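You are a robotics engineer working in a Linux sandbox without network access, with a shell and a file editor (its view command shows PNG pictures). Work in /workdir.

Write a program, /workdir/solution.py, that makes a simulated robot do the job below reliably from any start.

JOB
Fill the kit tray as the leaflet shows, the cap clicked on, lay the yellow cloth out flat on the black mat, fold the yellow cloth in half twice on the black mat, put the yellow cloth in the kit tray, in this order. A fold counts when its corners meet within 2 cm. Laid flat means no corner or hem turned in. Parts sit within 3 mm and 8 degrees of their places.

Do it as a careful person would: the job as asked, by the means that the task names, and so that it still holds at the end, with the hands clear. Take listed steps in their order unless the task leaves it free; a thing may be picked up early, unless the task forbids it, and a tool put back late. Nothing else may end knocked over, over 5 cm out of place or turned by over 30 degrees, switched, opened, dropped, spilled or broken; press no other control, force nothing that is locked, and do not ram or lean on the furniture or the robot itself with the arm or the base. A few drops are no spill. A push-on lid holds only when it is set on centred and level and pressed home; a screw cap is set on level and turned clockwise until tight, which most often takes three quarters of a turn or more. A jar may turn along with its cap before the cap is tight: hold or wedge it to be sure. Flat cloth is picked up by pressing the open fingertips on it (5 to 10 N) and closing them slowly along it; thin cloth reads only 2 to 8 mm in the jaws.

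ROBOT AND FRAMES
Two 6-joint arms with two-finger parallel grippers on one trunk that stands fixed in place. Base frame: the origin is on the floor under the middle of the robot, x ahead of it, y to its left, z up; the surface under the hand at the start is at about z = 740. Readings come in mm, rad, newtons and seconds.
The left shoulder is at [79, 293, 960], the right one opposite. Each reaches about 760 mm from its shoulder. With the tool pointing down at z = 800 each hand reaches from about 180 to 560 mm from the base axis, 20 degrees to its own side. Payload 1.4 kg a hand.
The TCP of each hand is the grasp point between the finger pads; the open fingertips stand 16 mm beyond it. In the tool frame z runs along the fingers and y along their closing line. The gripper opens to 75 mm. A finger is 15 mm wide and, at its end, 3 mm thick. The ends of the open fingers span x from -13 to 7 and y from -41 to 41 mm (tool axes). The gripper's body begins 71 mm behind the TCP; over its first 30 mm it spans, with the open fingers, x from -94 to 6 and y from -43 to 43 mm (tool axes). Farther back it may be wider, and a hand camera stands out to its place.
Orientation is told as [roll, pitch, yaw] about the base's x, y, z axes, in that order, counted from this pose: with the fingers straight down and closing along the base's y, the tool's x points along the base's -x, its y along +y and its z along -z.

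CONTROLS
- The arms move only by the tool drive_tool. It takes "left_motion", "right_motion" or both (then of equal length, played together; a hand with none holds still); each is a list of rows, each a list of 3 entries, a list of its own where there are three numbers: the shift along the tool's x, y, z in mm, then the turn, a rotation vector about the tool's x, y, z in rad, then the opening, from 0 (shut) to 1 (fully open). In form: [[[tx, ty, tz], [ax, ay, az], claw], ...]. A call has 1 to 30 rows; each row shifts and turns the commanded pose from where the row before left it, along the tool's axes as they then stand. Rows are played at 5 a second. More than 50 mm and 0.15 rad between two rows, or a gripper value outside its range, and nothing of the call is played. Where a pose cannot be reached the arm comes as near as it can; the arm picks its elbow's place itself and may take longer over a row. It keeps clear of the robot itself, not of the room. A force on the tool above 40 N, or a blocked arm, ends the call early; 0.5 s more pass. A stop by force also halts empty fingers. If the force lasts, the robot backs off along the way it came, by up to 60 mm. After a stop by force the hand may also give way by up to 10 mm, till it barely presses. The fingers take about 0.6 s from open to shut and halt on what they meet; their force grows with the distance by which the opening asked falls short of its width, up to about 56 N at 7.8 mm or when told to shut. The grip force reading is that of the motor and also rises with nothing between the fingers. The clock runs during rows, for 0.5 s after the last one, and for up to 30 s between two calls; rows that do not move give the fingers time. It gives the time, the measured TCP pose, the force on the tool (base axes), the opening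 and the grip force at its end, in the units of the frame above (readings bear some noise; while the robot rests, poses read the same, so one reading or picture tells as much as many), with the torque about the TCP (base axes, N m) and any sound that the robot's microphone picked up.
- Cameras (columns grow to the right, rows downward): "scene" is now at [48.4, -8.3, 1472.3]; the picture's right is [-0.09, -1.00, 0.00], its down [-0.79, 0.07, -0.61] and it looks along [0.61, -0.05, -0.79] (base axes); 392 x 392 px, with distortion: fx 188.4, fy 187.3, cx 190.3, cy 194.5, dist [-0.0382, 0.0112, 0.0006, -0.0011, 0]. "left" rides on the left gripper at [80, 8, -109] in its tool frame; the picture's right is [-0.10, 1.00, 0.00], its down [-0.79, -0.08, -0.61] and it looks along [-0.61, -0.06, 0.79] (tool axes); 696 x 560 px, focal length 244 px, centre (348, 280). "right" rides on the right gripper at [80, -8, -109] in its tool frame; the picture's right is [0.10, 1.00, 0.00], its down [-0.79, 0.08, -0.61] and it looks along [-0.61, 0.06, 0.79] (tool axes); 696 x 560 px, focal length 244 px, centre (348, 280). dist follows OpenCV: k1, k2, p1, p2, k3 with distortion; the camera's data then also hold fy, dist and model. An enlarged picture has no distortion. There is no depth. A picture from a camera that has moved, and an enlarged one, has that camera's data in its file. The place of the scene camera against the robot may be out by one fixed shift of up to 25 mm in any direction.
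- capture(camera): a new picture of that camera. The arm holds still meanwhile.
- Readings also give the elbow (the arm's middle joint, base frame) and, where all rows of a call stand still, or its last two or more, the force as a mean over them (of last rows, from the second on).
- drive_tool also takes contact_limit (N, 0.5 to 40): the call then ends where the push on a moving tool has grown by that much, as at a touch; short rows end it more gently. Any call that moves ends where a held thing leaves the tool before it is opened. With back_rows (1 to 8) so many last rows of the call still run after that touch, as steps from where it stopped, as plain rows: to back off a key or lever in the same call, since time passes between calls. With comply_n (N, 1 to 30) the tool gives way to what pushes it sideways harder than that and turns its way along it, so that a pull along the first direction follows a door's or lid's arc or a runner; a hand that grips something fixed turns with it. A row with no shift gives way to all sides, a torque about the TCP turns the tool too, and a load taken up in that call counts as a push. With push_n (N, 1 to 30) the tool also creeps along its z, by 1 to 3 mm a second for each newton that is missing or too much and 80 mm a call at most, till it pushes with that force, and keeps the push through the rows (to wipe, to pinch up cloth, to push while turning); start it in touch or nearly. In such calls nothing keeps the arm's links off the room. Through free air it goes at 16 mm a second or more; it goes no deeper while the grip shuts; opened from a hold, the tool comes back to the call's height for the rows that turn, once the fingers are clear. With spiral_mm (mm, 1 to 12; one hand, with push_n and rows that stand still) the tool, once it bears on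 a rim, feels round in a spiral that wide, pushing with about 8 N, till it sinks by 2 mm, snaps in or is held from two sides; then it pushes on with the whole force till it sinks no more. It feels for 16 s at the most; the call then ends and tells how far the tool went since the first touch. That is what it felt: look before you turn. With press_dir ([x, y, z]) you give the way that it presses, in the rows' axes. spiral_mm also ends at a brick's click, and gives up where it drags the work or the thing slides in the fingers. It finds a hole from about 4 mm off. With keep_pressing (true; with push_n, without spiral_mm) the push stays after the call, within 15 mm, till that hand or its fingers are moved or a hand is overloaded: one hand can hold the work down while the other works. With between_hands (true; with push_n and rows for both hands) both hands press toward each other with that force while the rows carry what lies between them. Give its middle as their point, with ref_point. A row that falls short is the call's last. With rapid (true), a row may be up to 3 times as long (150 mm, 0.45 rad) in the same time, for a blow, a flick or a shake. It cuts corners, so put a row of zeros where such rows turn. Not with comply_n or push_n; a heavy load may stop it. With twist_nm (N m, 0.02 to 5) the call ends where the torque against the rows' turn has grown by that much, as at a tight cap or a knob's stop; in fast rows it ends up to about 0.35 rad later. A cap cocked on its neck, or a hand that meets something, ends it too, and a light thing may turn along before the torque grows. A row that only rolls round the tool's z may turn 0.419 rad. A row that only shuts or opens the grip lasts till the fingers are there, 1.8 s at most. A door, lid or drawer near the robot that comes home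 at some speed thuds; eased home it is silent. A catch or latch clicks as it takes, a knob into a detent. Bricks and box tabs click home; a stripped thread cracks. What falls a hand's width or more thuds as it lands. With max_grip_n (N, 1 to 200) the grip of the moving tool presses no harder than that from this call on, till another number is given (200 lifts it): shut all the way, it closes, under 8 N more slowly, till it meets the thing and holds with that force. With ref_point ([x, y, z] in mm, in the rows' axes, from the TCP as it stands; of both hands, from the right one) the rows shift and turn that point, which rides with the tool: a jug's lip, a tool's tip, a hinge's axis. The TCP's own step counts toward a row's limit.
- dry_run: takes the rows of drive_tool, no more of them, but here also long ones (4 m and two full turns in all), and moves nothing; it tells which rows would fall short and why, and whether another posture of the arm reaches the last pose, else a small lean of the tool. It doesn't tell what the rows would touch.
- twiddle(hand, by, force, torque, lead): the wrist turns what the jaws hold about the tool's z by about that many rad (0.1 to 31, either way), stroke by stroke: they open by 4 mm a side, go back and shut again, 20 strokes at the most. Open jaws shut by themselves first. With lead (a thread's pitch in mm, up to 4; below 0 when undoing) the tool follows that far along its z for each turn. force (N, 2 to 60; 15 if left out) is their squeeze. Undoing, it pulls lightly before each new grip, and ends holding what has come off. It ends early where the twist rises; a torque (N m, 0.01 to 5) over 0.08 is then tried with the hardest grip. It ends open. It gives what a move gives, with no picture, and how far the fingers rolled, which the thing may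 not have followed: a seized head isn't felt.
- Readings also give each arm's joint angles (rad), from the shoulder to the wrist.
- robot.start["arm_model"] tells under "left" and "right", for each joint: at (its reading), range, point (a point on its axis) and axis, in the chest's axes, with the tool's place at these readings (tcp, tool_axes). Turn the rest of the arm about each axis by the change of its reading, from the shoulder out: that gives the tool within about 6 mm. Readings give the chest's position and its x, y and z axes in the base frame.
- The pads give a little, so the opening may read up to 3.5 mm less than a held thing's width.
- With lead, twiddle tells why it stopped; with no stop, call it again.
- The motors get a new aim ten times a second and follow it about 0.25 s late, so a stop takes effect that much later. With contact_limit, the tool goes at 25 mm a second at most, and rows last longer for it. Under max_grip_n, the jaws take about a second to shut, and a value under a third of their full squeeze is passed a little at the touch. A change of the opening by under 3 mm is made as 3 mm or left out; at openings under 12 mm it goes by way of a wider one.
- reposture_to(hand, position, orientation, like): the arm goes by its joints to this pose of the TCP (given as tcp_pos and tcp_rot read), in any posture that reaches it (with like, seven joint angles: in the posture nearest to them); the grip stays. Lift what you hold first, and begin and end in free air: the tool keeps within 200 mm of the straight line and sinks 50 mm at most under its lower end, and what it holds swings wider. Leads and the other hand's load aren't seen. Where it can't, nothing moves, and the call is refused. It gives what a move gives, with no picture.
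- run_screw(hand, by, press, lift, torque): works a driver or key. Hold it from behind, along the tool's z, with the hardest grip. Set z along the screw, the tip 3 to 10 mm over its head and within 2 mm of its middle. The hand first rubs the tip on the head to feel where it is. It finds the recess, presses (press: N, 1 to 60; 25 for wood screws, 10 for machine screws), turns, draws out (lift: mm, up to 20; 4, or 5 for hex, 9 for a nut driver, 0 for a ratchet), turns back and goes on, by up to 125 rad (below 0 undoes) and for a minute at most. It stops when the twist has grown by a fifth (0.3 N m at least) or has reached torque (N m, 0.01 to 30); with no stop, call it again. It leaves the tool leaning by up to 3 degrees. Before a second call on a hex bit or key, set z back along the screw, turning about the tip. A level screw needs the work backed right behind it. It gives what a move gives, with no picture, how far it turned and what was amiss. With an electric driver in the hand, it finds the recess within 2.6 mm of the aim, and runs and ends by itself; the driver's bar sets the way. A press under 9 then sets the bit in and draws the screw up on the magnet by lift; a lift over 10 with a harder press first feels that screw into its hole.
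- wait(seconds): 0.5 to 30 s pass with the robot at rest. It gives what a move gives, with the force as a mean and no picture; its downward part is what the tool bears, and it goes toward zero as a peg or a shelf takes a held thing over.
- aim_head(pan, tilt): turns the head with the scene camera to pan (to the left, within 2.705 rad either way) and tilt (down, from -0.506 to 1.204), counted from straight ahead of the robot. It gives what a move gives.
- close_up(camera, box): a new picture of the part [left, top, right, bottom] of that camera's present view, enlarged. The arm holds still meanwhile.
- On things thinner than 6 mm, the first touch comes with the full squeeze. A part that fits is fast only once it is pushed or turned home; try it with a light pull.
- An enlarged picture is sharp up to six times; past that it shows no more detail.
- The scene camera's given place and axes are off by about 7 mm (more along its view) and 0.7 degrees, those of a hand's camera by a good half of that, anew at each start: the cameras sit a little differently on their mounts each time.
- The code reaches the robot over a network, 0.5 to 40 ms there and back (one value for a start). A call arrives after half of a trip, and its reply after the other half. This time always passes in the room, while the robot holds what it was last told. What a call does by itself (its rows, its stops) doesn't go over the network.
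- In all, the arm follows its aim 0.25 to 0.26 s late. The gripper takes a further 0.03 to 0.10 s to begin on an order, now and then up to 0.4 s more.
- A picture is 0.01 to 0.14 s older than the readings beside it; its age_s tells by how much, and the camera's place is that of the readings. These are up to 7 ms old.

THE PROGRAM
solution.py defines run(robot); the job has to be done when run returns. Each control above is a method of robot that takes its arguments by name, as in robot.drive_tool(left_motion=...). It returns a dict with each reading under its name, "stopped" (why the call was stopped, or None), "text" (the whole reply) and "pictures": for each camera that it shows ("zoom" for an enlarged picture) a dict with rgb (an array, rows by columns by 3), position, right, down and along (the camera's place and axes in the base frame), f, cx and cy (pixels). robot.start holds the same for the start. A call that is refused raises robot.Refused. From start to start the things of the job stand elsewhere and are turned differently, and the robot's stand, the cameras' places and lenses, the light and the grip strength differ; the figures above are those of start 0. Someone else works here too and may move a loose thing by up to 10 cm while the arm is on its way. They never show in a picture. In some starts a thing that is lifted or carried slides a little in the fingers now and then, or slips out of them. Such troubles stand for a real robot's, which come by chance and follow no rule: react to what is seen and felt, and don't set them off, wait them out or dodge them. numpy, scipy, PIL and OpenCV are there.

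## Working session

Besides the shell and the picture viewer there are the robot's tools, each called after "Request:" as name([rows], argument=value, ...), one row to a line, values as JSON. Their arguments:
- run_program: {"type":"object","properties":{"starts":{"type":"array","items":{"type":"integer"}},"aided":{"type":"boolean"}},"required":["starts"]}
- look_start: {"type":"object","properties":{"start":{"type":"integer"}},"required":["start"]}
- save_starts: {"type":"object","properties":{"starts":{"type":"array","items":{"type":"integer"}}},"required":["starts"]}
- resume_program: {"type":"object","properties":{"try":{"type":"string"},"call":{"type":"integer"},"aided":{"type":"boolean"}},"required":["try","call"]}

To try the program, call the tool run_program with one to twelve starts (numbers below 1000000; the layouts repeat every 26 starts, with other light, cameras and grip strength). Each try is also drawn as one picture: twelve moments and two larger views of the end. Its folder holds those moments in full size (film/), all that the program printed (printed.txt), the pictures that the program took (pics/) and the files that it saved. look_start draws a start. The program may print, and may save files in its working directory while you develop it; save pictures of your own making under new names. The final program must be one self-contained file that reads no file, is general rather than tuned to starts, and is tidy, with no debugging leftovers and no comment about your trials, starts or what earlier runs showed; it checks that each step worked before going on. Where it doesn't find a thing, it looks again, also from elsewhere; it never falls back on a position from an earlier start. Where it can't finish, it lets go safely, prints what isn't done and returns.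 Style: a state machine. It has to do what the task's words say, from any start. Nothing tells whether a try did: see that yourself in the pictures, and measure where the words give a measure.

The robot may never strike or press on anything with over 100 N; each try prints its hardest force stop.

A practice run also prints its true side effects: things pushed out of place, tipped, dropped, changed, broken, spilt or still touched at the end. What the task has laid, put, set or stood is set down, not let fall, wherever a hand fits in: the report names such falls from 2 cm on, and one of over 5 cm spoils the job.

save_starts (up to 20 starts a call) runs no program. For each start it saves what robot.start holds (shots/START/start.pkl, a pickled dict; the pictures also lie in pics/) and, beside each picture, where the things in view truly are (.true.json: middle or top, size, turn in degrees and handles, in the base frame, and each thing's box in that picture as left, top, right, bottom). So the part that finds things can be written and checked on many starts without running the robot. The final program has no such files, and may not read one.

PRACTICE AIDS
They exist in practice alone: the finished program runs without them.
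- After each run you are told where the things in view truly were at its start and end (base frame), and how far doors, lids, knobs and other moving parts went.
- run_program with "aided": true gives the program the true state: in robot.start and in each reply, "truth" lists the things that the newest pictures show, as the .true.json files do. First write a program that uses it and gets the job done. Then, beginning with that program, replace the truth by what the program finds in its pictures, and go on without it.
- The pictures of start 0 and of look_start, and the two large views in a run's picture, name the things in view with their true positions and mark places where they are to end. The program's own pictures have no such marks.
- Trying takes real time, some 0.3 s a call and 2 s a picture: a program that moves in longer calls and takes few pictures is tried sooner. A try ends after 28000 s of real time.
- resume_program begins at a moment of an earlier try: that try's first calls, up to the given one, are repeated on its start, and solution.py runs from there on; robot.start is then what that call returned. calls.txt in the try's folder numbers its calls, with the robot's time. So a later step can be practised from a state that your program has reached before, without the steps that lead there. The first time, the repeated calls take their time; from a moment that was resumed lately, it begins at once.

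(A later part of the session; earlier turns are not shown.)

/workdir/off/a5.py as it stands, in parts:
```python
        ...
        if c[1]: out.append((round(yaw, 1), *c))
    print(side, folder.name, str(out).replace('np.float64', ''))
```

```bash
cd /workdir && for n in 175 161 169; do echo == $n; sed -n '/PARTS DONE/,$p' runs/175_start$n/log.txt | grep -v "STATE\|MARK\|flaps\|hang\|take \|unmoved\|peek\|lean\|swivel\|pin \|truth\|grab" | sed -e 's/np.float64//g; s/array//g; s/call [0-9]* //; s/diag \[[^]]*\] //; s/\. / /g; s/  */ /g' | cut -c1-135; done
```

```text
== 175
PARTS DONE at call 278
#1 area 11889 sides [ 33 195 110 162.] nicks [ 6.3 1.7 37.3 2.2] bulge 23.1
 tow gap 4.3 left turn 0.62 [[-108 288.]
 [ -17 -85.]]
#2 area 22425 sides [ 85 188 168 266.] nicks [ 1 1.9 12.5 63.5] bulge 17.7
 gaps 2.5 2.4 width 150 span 154 turn 0.29 lane [-0 20.] -0.8 (-1, 330) 0.0 [42.0, 42.0]
#3 area 49086 sides [250 184 231 225.] nicks [14.7 3.3 8.9 2.7] bulge 9.4
 gaps 2.3 2.2 width 136 span 144 turn 0.13 lane [-0 20.] -0.8 (1, 312) 30 COMBS [42.0, 52.0]
#4 area 59722 sides [254 269 250 204.] nicks [ 0.8 1.7 19.9 1.2] bulge 13.2
 gaps 2.2 2.2 width 154 span 154 turn -1.6 lane [-0 20.] -0.8 (1, 312) 30 COMBS [42.0, 42.0]
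#5 area 65468 sides [253 255 255 251.] nicks [0.1 9.4 1.6 0.1] bulge 3.0
 roll False
 stroke ((0.0), [(([-105., 141.]), ([-12., 0.])), (([113., -88.]), ([-4., -3.]))])
#6 area 65412 sides [255 251 253 253.] nicks [0.3 5.5 1.4 0.2] bulge 2.8
 roll False
 stroke ((0.0), [(([-107., 137.]), ([-7., 1.])), (([113., -90.]), ([-2., -2.]))])
#7 area 65601 sides [256 252 253 252.] nicks [0.1 5.1 1.1 0.2] bulge 3.0
 roll False
 stroke ((0.0), [(([-111., 135.]), ([-2., -0.])), (([112., -90.]), ([-1., -3.]))])
#8 area 65510 sides [256 252 253 252.] nicks [0.3 2 1.7 0.1] bulge 2.9
 halve [135 99.] [0.85 0.53] right turn -0.2
 laid near [-1, -1, 1] [-6, 3, 2] far [-3, -4, 1] [5, -9, 3] tip [18, -108, 16] max 262
 pinned near [-1, -1, 1] [-6, 3, 2] far [-3, -4, 1] [5, -9, 2] tip [41, -108, 6] max 262
 slip gap 2.5 right cost 0.18 [0.7 1.1] [0.8 0.9] floor -0.2
 slip near [1, 2, 6] [-5, 2, 14] far [-4, -5, 1] [5, -9, 2] tip [22, -29, 9] max 261
 far [ 4.2 -4 ]
 down near [-9, 3, 15] [0, -5, 13] far [-9, 3, 1] [-2, -7, 1] tip [-27, -33, 12] max 18
 out near [-5, -2, 7] [13, -17, 7] far [-9, 4, 1] [-2, -7, 3] tip [0, -40, 60] max 30
#9 area 16322 sides [115 121 134 139.] nicks [16.1 1.8 1.2 3.1] bulge 4.9
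#10 area 16409 sides [140 116 121 134.] nicks [ 3.7 16.9 1.7 1.2] bulge 6.4
 gaps 2.8 2.0 width 100 span 154 turn -0.71 lane [-0 20.] -0.8 (1, 312) 30 COMBS [42.0, 42.0]
#11 area 16384 sides [117 124 123 165.] nicks [28.7 0.4 2.8 18.4] bulge 19.2
 gaps 2.4 3.2 width 118 span 154 turn 0.44 lane [-0 20.] -0.8 (-1, 330) 0.0 [42.0, 42.0]
#12 area 16447 sides [ 12 207 140 166.] nicks [0.6 1.1 0.7 3.1] bulge 35.3
 gaps 2.2 2.2 width 150 span 154 turn -0.07 lane [-0 20.] -0.8 (-1, 330) 0.0 [42.0, 42.0]
TROUBLE a hand was stopped on its way: None
 stands spray 767 3619 0
 stands brush 381 1674 0
 stands tube 598 2491 0
#13 area 36277 sides [197 231 121 220.] nicks [8.6 2 2.4 7.7] bulge 26.0
 gaps 2.2 2.2 width 177 span 177 turn 0.64 lane [-0 20.] -0.8 (1, 312) 30 COMBS [42.0, 42.0]
#14 area 24907 sides [189 111 93 287.] nicks [33.1 0.5 1.7 6.1] bulge 59.7
 gaps 3.0 2.2 width 92 span 154 turn -2.25 lane [-0 20.] -0.8 (1, 312) 30 COMBS [42.0, 42.0]
#15 area 47817 sides [252 189 243 189.] nicks [6.2 0.4 8.2 6.1] bulge 7.6
== 161
PARTS DONE at call 318
#1 area 21232 sides [380 297 148 91.] nicks [90.4 74.3 3.3 13.5] bulge 144.4
TROUBLE a hand was stopped on its way: None
 stands spray 848 4021 0
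 stands brush 482 2026 0
 stands tube 913 3304 0
#2 area 25534 sides [ 14 230 214 277.] nicks [ 0.3 0.6 13.6 55.4] bulge 32.2
 gaps 2.3 2.8 width 148 span 154 turn 0.23 lane [-0 38.] -0.77 (-1, 330) 0.0 [42.0, 42.0]
#3 area 61911 sides [233 245 261 249.] nicks [4.6 0.4 1.8 1.3] bulge 11.0
 draw [(([ 67., -24.]), ([-14., -14.])), (([-85., -27.]), ([-14., -14.]))] cpu 23
#4 area 63978 sides [241 251 255 253.] nicks [1.6 0.9 0.3 0.8] bulge 2.9
 gaps 2.3 2.3 width 155 span 155 turn -1.63 lane [-0 38.] -0.77 (1, 312) 0 COMBS [42.0, 42.0]
#5 area 65219 sides [254 255 250 251.] nicks [0.2 0.4 0.2 0.2] bulge 3.4
 halve [135 101.] [0.82 0.57] right turn -0.2
 laid near [-5, -5, 2] [-20, -27, 1] far [-14, 7, 3] [3, 0, 2] tip [18, -107, 16] max 274
 pinned near [-4, -2, 2] [-19, -21, 1] far [-15, 7, 3] [2, 1, 3] tip [38, -106, 5] max 273
 slip gap 2.8 right cost 0.24 [0.7 1.1] [0.8 0.9] floor -0.5
 slip near [1, 5, 8] [-15, -9, 18] far [-15, 7, 3] [2, 1, 2] tip [25, -29, 6] max 268
 far [ 1 -1.]
 down near [-7, 7, 12] [4, -9, 26] far [-19, 10, 3] [-3, 4, 2] tip [-29, -30, 13] max 37
 out near [-6, 4, 2] [16, -18, 1] far [-19, 9, 3] [-3, 4, 1] tip [-2, -37, 58] max 44
#6 area 17339 sides [134 116 127 153.] nicks [26.6 3.5 0.6 0.9] bulge 3.8
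#7 area 17415 sides [153 134 116 127.] nicks [ 0.9 26.5 3.2 0.8] bulge 3.7
 gaps 3.0 1.8 width 85 span 154 turn -0.62 lane [-0 38.] -0.77 (1, 312) 0 COMBS [42.0, 42.0]
#8 area 15140 sides [117 115 131 131.] nicks [ 1 11.3 3.4 14.5] bulge 7.3
 gaps 2.3 4.1 width 83 span 154 turn -0.03 lane [-0 38.] -0.77 (1, 312) 0 COMBS [42.0, 42.0]
#9 area 13742 sides [246 185 127 194.] nicks [63.7 72.6 2.7 1.7] bulge 162.5
 gap 5.1 right turn -0.96 [[152 -77.]
 [-77 161.]]
#10 area 20150 sides [ 87 247 109 186.] nicks [ 0.6 22 0.6 2.7] bulge 29.8
 gaps 2.1 2.1 width 140 span 154 turn -0.86 lane [-0 38.] -0.77 (1, 312) 0 COMBS [42.0, 42.0]
#11 area 28178 sides [113 275 127 223.] nicks [ 4.5 33 2.1 3.2] bulge 12.9
 tow gap 4.8 right turn 1.0 [[134 92.]
 [-88 76.]]
#12 area 26750 sides [247 101 200 140.] nicks [14.3 8.5 6.3 12.2] bulge 23.6
 gaps 3.9 2.5 width 147 span 154 turn -1.14 lane [-0 38.] -0.77 (1, 312) 0 COMBS [42.0, 42.0]
#13 area 32890 sides [141 251 121 238.] nicks [1.5 2.4 0.3 2.5] bulge 8.0
 gaps 2.1 2.1 width 152 span 154 turn -0.05 lane [-0 38.] -0.77 (-1, 330) 0.0 [42.0, 42.0]
#14 area 61781 sides [247 243 251 247.] nicks [12.3 2 0.6 0.6] bulge 10.7
 roll True
 stroke ((0.3), [(([ 92., 128.]), ([-45., -1.])), (([-59., -26.]), ([-45., -1.]))])
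#15 area 62538 sides [243 252 255 243.] nicks [8.4 1.8 4.8 1 ] bulge 6.5
== 169
PARTS DONE at call 364
#1 area 18948 sides [290 251 132 1.] nicks [ 4.7 69.2 0.8 12.9] bulge 55.4
 gaps 2.6 1.9 width 111 span 154 turn -1.09 lane [ 0 20.] -0.77 (-1, 330) 0.0 [42.0, 42.0]
#2 area 49493 sides [246 271 250 146.] nicks [ 3.7 31 14.9 2.6] bulge 7.0
 gaps 2.2 1.9 width 138 span 154 turn -1.63 lane [ 0 20.] -0.77 (-1, 330) 0.0 [42.0, 42.0]
#3 area 54774 sides [241 228 254 201.] nicks [0.4 1.3 2.1 0.6] bulge 16.1
 gaps 2.6 2.9 width 148 span 154 turn -1.44 lane [20 38.] -0.77 (1, 332) 0 COMBS [42.0, 42.0]
#4 area 45376 sides [222 209 169 241.] nicks [7.3 1.5 0.8 1.5] bulge 24.4
 gaps 2.2 2.2 width 154 span 154 turn -1.69 lane [20 38.] -0.77 (1, 332) 0 COMBS [42.0, 42.0]
#5 area 55585 sides [255 189 249 238.] nicks [1.5 1.4 0.1 0.8] bulge 18.9
 gaps 2.2 2.2 width 160 span 160 turn -1.57 lane [20 38.] -0.77 (1, 332) 0 COMBS [42.0, 42.0]
#6 area 64650 sides [254 254 249 251.] nicks [ 0.2 13.9 1.2 0.2] bulge 3.4
 roll True
 stroke ((0.0), [(([-71., 135.]), ([ 2., -48.])), (([107., -37.]), ([ 2., -48.]))])
#7 area 65025 sides [254 256 250 253.] nicks [ 0.4 13.9 1 0.9] bulge 3.9
 roll False
 stroke False
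 draw [(([-33., 102.]), ([-43., 13.])), (([-39., -94.]), ([-43., 13.]))] cpu 38
#8 area 65910 sides [256 257 254 251.] nicks [ 0.3 12.8 1.4 0.6] bulge 3.3
 gaps 1.9 2.2 width 153 span 154 turn -0.09 lane [20 38.] -0.77 (1, 332) 0 COMBS [42.0, 42.0]
#9 area 64543 sides [255 255 249 247.] nicks [ 0 13.1 1.1 0.1] bulge 6.3
 roll True
 stroke ((0.0), [(([-75., 139.]), ([ 1., -46.])), (([100., -38.]), ([ 1., -46.]))])
#10 area 64858 sides [250 256 252 252.] nicks [ 0.6 13.5 1.1 0.4] bulge 5.5
 roll False
 stroke False
 draw [(([-15., 78.]), ([-43., 13.])), (([-28., -67.]), ([-43., 13.]))] cpu 41
#11 area 65330 sides [254 257 255 246.] nicks [ 0.3 13.3 3 0.1] bulge 5.0
 gaps 1.9 2.2 width 155 span 155 turn -0.05 lane [20 38.] -0.77 (1, 332) 0 COMBS [42.0, 42.0]
#12 area 64801 sides [254 257 250 247.] nicks [ 0.5 14.9 1.2 0.4] bulge 3.7
 roll True
 stroke ((0.0), [(([-75., 140.]), ([ 2., -50.])), (([102., -31.]), ([ 2., -50.]))])
#13 area 64590 sides [250 256 250 250.] nicks [ 0.4 14.1 1.2 0.5] bulge 5.1
 roll False
 stroke False
 draw [(([-35., 105.]), ([-43., 13.])), (([-40., -92.]), ([-43., 13.]))] cpu 45
#14 area 65443 sides [255 259 253 246.] nicks [ 0.4 14.1 2 0.5] bulge 5.3
 gaps 1.9 2.2 width 155 span 155 turn -0.09 lane [20 38.] -0.77 (1, 332) 0 COMBS [42.0, 42.0]
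#15 area 64478 sides [255 257 248 246.] nicks [ 0.3 13.7 1 0.7] bulge 4.5
```

```bash
cd /workdir; wc -l src/*.py; cat bf.sh; cat dev/params.txt; cat src/80_job.py
```

```text
    30 src/00_head.py
   283 src/10_geometry.py
   303 src/20_arm.py
   407 src/30_rig.py
   250 src/40_tray.py
   137 src/55_cloth_sight.py
   153 src/58_bench.py
   352 src/59_parts.py
   311 src/60_cloth_moves.py
   354 src/61_spreading.py
   388 src/62_folding.py
   328 src/80_job.py
  3296 total
#!/bin/bash
cd /workdir; ./b.sh dev/dbg.py dev/p2.py dev/f0.py
max=14, tmax=1500, pmax=1000


# ---------------------------------------------------------------- the job, as a state machine

class Job:
    """Each state is a method that does one step, checks it, and names the next state."""

    STEPS = 160             # how many steps the job may take
    PATIENCE = 12           # how many of them may go wrong in a row

    def __init__(self, robot):
        self.rig = Rig(robot)
        self.bench = self.parts = self.cloth = self.home = self.stand = None
        self.sheet = self.fold = self.facing = None
        self.troubles, self.clearings, self.widest, self.towed = 0, 0, 0.0, False
        self.begin("flatten")

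    def run(self, state="calibrate"):
        reason = "it takes too many steps"
        for _ in range(self.STEPS):
            log('STATE', state, self.rig.reply["clock"], round(time.process_time()), round(time.time() - G.setdefault('t0', time.time())))
            try:
                following = getattr(self, state)()
                self.troubles *= state in ("survey", "flatten")
            except Exception as trouble:
                log('TROUBLE', trouble, *([] if isinstance(trouble, Trouble) else [__import__('traceback').format_exc()[-600:]]))
                following, self.troubles = "survey" if self.bench else "calibrate", self.troubles + 1
                self.rig.variety += 0.3
                    self.let_go()
                if self.troubles >= self.PATIENCE:
                    reason = trouble
                    break
            state = following
            if state == "done":
                return
            self.let_go()
        print(f"Stopped in the step '{state}', as {reason}. Not done: {', '.join(self.left_to_do())}.")

    def left_to_do(self):
        steps = [f"putting the {part.name} in its place" for part in PARTS if not (self.bench and self.bench.seated(part))]
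        steps += ["laying the cloth out flat", "folding it twice"] * (self.stage == "flatten")
        return steps + ["putting the cloth in the tray"]

    def let_go(self):
        """Set down what the hands hold, and take them out of the way."""
        rig = self.rig
        if self.cloth is not None:
            self.cloth.let_go()
        for arm in rig.arms:
            arm.relax()
            if len(arm.load) and not (arm.gap > 12 and self.parts.put_aside(arm)):
                self.parts.release(arm)
        rig.park(*rig.arms)

    def calibrate(self):
        rig = self.rig
        rig.park(*rig.arms)
        rig.locate_mat()
        for arm in rig.arms:
            rig.locate_fingers(arm)
            rig.calibrate(arm)
            rig.park(arm)
        self.bench = Bench(rig)
        self.parts, self.cloth = PartHands(rig, self.bench), FoldHands(rig, self.bench)
        return "survey"

    def survey(self):
        """Look where the tray and the loose parts are now."""
        bench = self.bench
        self.rig.park(*self.rig.arms)
        if not bench.look_at_tray() or not bench.look_at_cloth():
            raise Trouble("the tray or the cloth is not in view")
        bench.check_seats()
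        missing = bench.look_for([part for part in PARTS if not bench.seated(part)])
        if missing and self.troubles and self.clearings < 2:
            return "clear"
        if missing:
            raise Trouble(f"the {missing[0].name} is not in view")
        loose = [part for part in PARTS if not bench.seated(part)]
        if not loose:
            if self.home and bench.tray.is_at(self.home):
                self.home = None
            return self.stage if bench.tray.is_at(self.tray_place()) else "place_tray"
        if self.crowded(loose[0]) and self.clearings < 2:
            return "clear"
        return "fetch_tray" if max(self.parts.seat_cost(part, bench.tray) for part in loose) > 0.65 else "fill"

    def crowded(self, part):
        """Whether the cloth lies so near the part that a finger would catch it."""
        xy = self.bench.poses[part][0][:2]
        return cv2.pointPolygonTest(self.bench.cloth.astype(np.float32), tuple(xy), True) > -part.radius - 8

    def clear(self):
        """Draw the cloth away from a part that it may hide, or from the one that is to be picked up next."""
        bench, mat = self.bench, self.rig.mat
        self.clearings += 1
        if all(part in bench.poses for part in PARTS):
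            xy = next(bench.poses[part][0][:2] for part in PARTS if not bench.seated(part))
        else:
            xy = bench.cloth.mean(0) + np.array([100, -100]) @ mat.axes
        plan = self.cloth.plan_clearing(xy); log('   clear', xy, bool(plan))
        if plan is not None:
            self.cloth.shove(*plan)
        return "survey"

    def slide_tray(self, drag):
        """Move one part out of the tray's way or, if there is none, slide the tray; True in that case."""
        bench, parts = self.bench, self.parts
        if drag.cost == np.inf:
            raise Trouble("no hand can slide the tray")
        for part in PARTS:
            if not bench.seated(part) and drag.sweeps(part, bench.poses[part][0][:2]):
                spots = parts.free_spots(part)
                spots = spots[~drag.sweeps(part, spots) & (np.abs(drag.target.local(spots)) > Tray.HALF + 60).any(-1)]
                self.move_part(*parts.plan_relay(part, spots, drag.target.seat(part))[1:], parts.set_down)
                return False
        if not drag.run():
            raise Trouble("the tray did not follow the hand")
        bench.move_tray(drag.target)
        return True

    def move_part(self, source, target, finish):
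        if source is None:
            raise Trouble("no hand can take a part where it has to go")
        log(source.part.name, finish.__name__, source.arm.name, 'tilt', round(np.arccos(-source.axes[2, 2]), 2), target.pose[0].round()); G['arm'] = source.arm
        if not self.parts.pick(source):
            raise Trouble(f"the {source.part.name} was not picked up")
        if not finish(target):
            raise Trouble(f"the {source.part.name} did not get to its place")
        self.rig.variety = 0.0

    def fetch_tray(self):
        """Slide the tray along the bench until the hands reach its holes with ease."""
        rig, tray = self.rig, self.bench.tray
        self.home = self.home or tray
        options = []
        obstacles, rig.obstacles = rig.obstacles, {}
        for offset in np.stack(grid([0, -25], np.arange(-240, 241, 40)), -1):
            target = Tray(tray.xy + offset @ rig.mat.axes, tray.yaw)
            if rig.mat.local(target.hull())[:, 1].max() < 460:
                cost = max(self.parts.seat_cost(part, target) for part in PARTS)
                options.append((cost + norm(offset) / 1000 + 0.1 * (offset[0] != 0), target))
        rig.obstacles = obstacles
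        target = min(options, key=lambda option: option[0])[1]
        log('fetch', rig.mat.local(target.xy) - rig.mat.local(tray.xy))
        if norm(target.xy - tray.xy) < 1:
            return "fill"
        self.slide_tray(Drag(rig, self.bench, target))
        return "survey"

    def fill(self):
        """Put the next part in its place, or nearer to it."""
        bench, parts = self.bench, self.parts
        part, *others = [part for part in PARTS if not bench.seated(part)]
        cost, *holds = parts.plan(part, bench.poses[part], bench.seat(part), 40)
        if cost > 0.85:
            relay_cost, *relay = parts.plan_relay(part, parts.free_spots(part), bench.seat(part))
            log('relay', cost, relay_cost)
            if min(cost, relay_cost) == np.inf and others:
                # Another part stands in the hand's way: the nearest goes first.
                place = bench.poses[part][0]
                other = min(others, key=lambda other: norm(bench.poses[other][0] - place))
                spots = parts.free_spots(other)
                relay_cost, *relay = parts.plan_relay(other, spots[norm(spots - place[:2]) > 280], bench.tray.seat(other))
            if relay_cost < cost - 0.1:
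                self.move_part(*relay, parts.set_down)
                return "survey"
        self.move_part(*holds, parts.insert)
        return "survey"

    def off_mat(self, tray):
        mat = self.rig.mat
        overlap = MAT_HALF[1] + 25 - mat.local(tray.hull())[:, 1].min()
        return tray if overlap < 35 else Tray(tray.xy + mat.axes[1] * overlap, tray.yaw)

    def tray_place(self):
        """Where the filled tray is to stand: where it was found, but off the mat and in reach until the cloth is in it."""
        home = self.home or self.bench.tray
        return home if self.stage == "inspect" else self.stand or self.off_mat(home)

    def place_tray(self):
        self.home = self.home or self.bench.tray
        self.slide_tray(Drag(self.rig, self.bench, self.tray_place()))
        return "survey"

    def look_at_cloth(self, height, yaw):
        self.rig.park(*self.rig.arms)
        if not self.bench.look_at_cloth(height, closely=True):
            raise Trouble("the cloth is not in view")
        self.sheet, self.cloth.untouched = Sheet(self.bench.cloth, yaw), True
        SHOW(self.sheet, name=self.stage)
        return self.sheet

    def begin(self, stage):
        """Go on to a stage of the cloth's handling, which is taken up again after a trouble."""
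        self.stage, self.strokes = stage, 0
        return stage

    def on_mat(self, sheet):
        return (np.abs(self.rig.mat.local(sheet.corners)) < MAT_HALF - 3).all()

    def flatten(self):
        """Choose by the cloth's outline what it needs next to lie flat on the mat."""
        hands, sheet = self.cloth, self.look_at_cloth(3, self.rig.mat.yaw)
        hands.lanes = hands.lanes or hands.find_lanes()
        gained = sheet.area > self.widest + 2500 or sheet.open
        self.widest, self.rig.variety = max(sheet.area, self.widest - 1500), 0.0 if gained else min(self.rig.variety + 0.15, 1.0)
        if (np.abs(self.bench.tray.bed.local(sheet.outline.mean(0))) < 95).all():
            return "take_out"
        if sheet.flat and self.on_mat(sheet):
            return "halve"
        return "smooth" if sheet.open and self.strokes < 4 and not self.towed else "lay_out"

    def smooth(self):
        """Roll out a tucked corner, or press the corners down and square the cloth up."""
        hands, sheet = self.cloth, self.sheet
        self.strokes += 1
        plan = self.strokes == 1 and sheet.nicks.max() > 10 and hands.plan_roll(sheet, sheet.nicks.argmax())
        log('   roll', bool(plan))
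        if not plan and (sheet.nicks.max() < 9 or self.strokes == 1):
            plan = hands.plan_smoothing(sheet, hands.lanes[0].place)
        log('   stroke', plan and (round(plan[0], 2), [(self.rig.mat.local(t[0]).round(), (t[-1] - t[0]).round()) for t in plan[1].values()]))
        if not plan:
            return "lay_out"
        hands.hints, hands.tried = [], []
        hands.shove(*plan[1:])
        return "flatten"

    def lay_out(self):
        """Lift the cloth by two of its corners, or by one, and lay it out again."""
        hands, sheet = self.cloth, self.sheet
        self.strokes = 0
        corners = hands.corners_of(sheet, self.bench.views)
        grabs = hands.grabs_of(sheet, corners, self.bench.views[0])
        plan = hands.best_grab(grabs)
        worth, best = plan[0].worth if plan else 0.0, grabs[0].worth if grabs else 0.0
        SHOW2(corners, grabs, plan)
        far = worth < 0.86 * best and best > 0.2 and not self.towed
        drawing = far and sheet.area > 0.75 * SIDE ** 2 and hands.plan_drawing(sheet, grabs[0])
        towing = far and not drawing and not sheet.open and worth < 0.6 * best and hands.plan_tow(grabs[0])
        self.towed = bool(drawing or towing)
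        if drawing:
            log('   draw', [(self.rig.mat.local(t[0]).round(), (t[-1] - t[0]).round()) for t in drawing[1].values()], 'cpu', round(time.process_time()))
            hands.hints, hands.tried = [], []
            hands.shove(*drawing[1:])
            return "flatten"
        if towing:
            held = hands.tow(*towing)
        elif worth > 0.1:
            held = hands.lay_by_pair(*plan)
        else:
            beliefs = self.rig.varied([corner.belief for corner in corners])
            trailing = next(filter(None, (hands.plan_trail(corners[i]) for i in np.argsort(-beliefs))), None)
            held = hands.trail(*trailing) if trailing else hands.fetch(sheet.outline.mean(0))
        if not held:
            raise Trouble("the cloth was not held by its corners")
        return "flatten"

    def take_out(self):
        """Bring cloth that lies badly in the tray back on to the mat."""
        bed = self.bench.tray.bed
        del self.rig.obstacles["bed"]
        if not self.cloth.fetch(bed.world(np.clip(bed.local(self.sheet.outline.mean(0)), -50, 50))):
            raise Trouble("the cloth did not come out of the tray")
        return "survey"

    def halve(self):
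        """Make the first fold."""
        plan = self.cloth.plan_halving(self.sheet.corners, self.bench.tray.bed)
        if plan is None:
            return "smooth" if self.strokes < 4 else "lay_out"
        self.fold = plan[-1]
        log('   halve', self.rig.mat.local(self.fold.hem.loose).round(), self.fold.hem.along.round(2), self.fold.arm.name, 'turn', round(plan[2], 2))
        if not self.cloth.halve(*plan):
            raise Trouble("the cloth was not held on its middle line")
        return "quarter"

    def quarter(self):
        """Make the second fold."""
        hem = self.fold.hem
        if not self.cloth.quarter(self.fold):
            raise Trouble("the second fold did not take both layers")
        self.facing = heading(hem.along)
        return self.begin("pack")

    def pack(self):
        """Check the folds, and put the cloth in the tray or shove it to where it can be gripped for that."""
        hands, bed, sheet = self.cloth, self.bench.tray.bed, self.look_at_cloth(5, self.facing)
        if not sheet.quartered or not self.on_mat(sheet) or self.strokes > 7:
            return self.begin("flatten")
        self.strokes, self.facing = self.strokes + 1, sheet.frame.yaw
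        ends = self.fold.hem.pad()[1]
        plan = hands.plan_packing(sheet.frame, sheet.corners, ends, bed)
        if plan is None or plan.cost > 0.5 + 0.3 * self.strokes:
            found = hands.plan_shove(sheet.frame, ends, bed)
            log('   shove', plan and round(plan.cost, 2), found and (round(found[0], 2), self.rig.mat.local(found[1].xy), round(wrap(found[1].yaw - sheet.frame.yaw), 2), [a.name for a in found[2][0]]))
            if found is not None:
                self.facing = found[1].yaw
                hands.shove(*found[2])
                return "pack"
        if plan is None:
            return "turn_tray"
        if hands.deliver(plan):
            self.begin("inspect")
        return "survey"

    def turn_tray(self):
        """Find how the tray has to stand for a hand to lay the folded cloth in it."""
        bench, tray = self.bench, self.bench.tray
        for nearer, turn in ((40, 0), (30, 0.45), (30, 0.8), (30, -0.45), (30, -0.8), (100, 0)):
            stand = self.off_mat(Tray(tray.xy - self.rig.mat.axes[0] * nearer, tray.yaw + turn))
            bench.move_tray(stand)
            found = self.cloth.plan_shove(self.sheet.frame, self.fold.hem.pad()[1], stand.bed)
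            bench.move_tray(tray)
            if found and Drag(self.rig, bench, stand).cost < np.inf:
                self.stand = stand; log('   stand', nearer, turn)
                return "place_tray"
        self.begin("flatten")
        raise Trouble("no hand can lay the folded cloth in the tray")

    def inspect(self):
        """Check that the cloth lies folded in the tray."""
        bed = self.bench.tray.bed
        sheet = self.look_at_cloth(9, bed.yaw)
        log('   bed', bed.local(sheet.corners).round().tolist(), np.abs(bed.local(sheet.outline)).max(0).round())
        return "done" if sheet.packed and (np.abs(bed.local(sheet.outline)) < 102).all() else self.begin("flatten")
```

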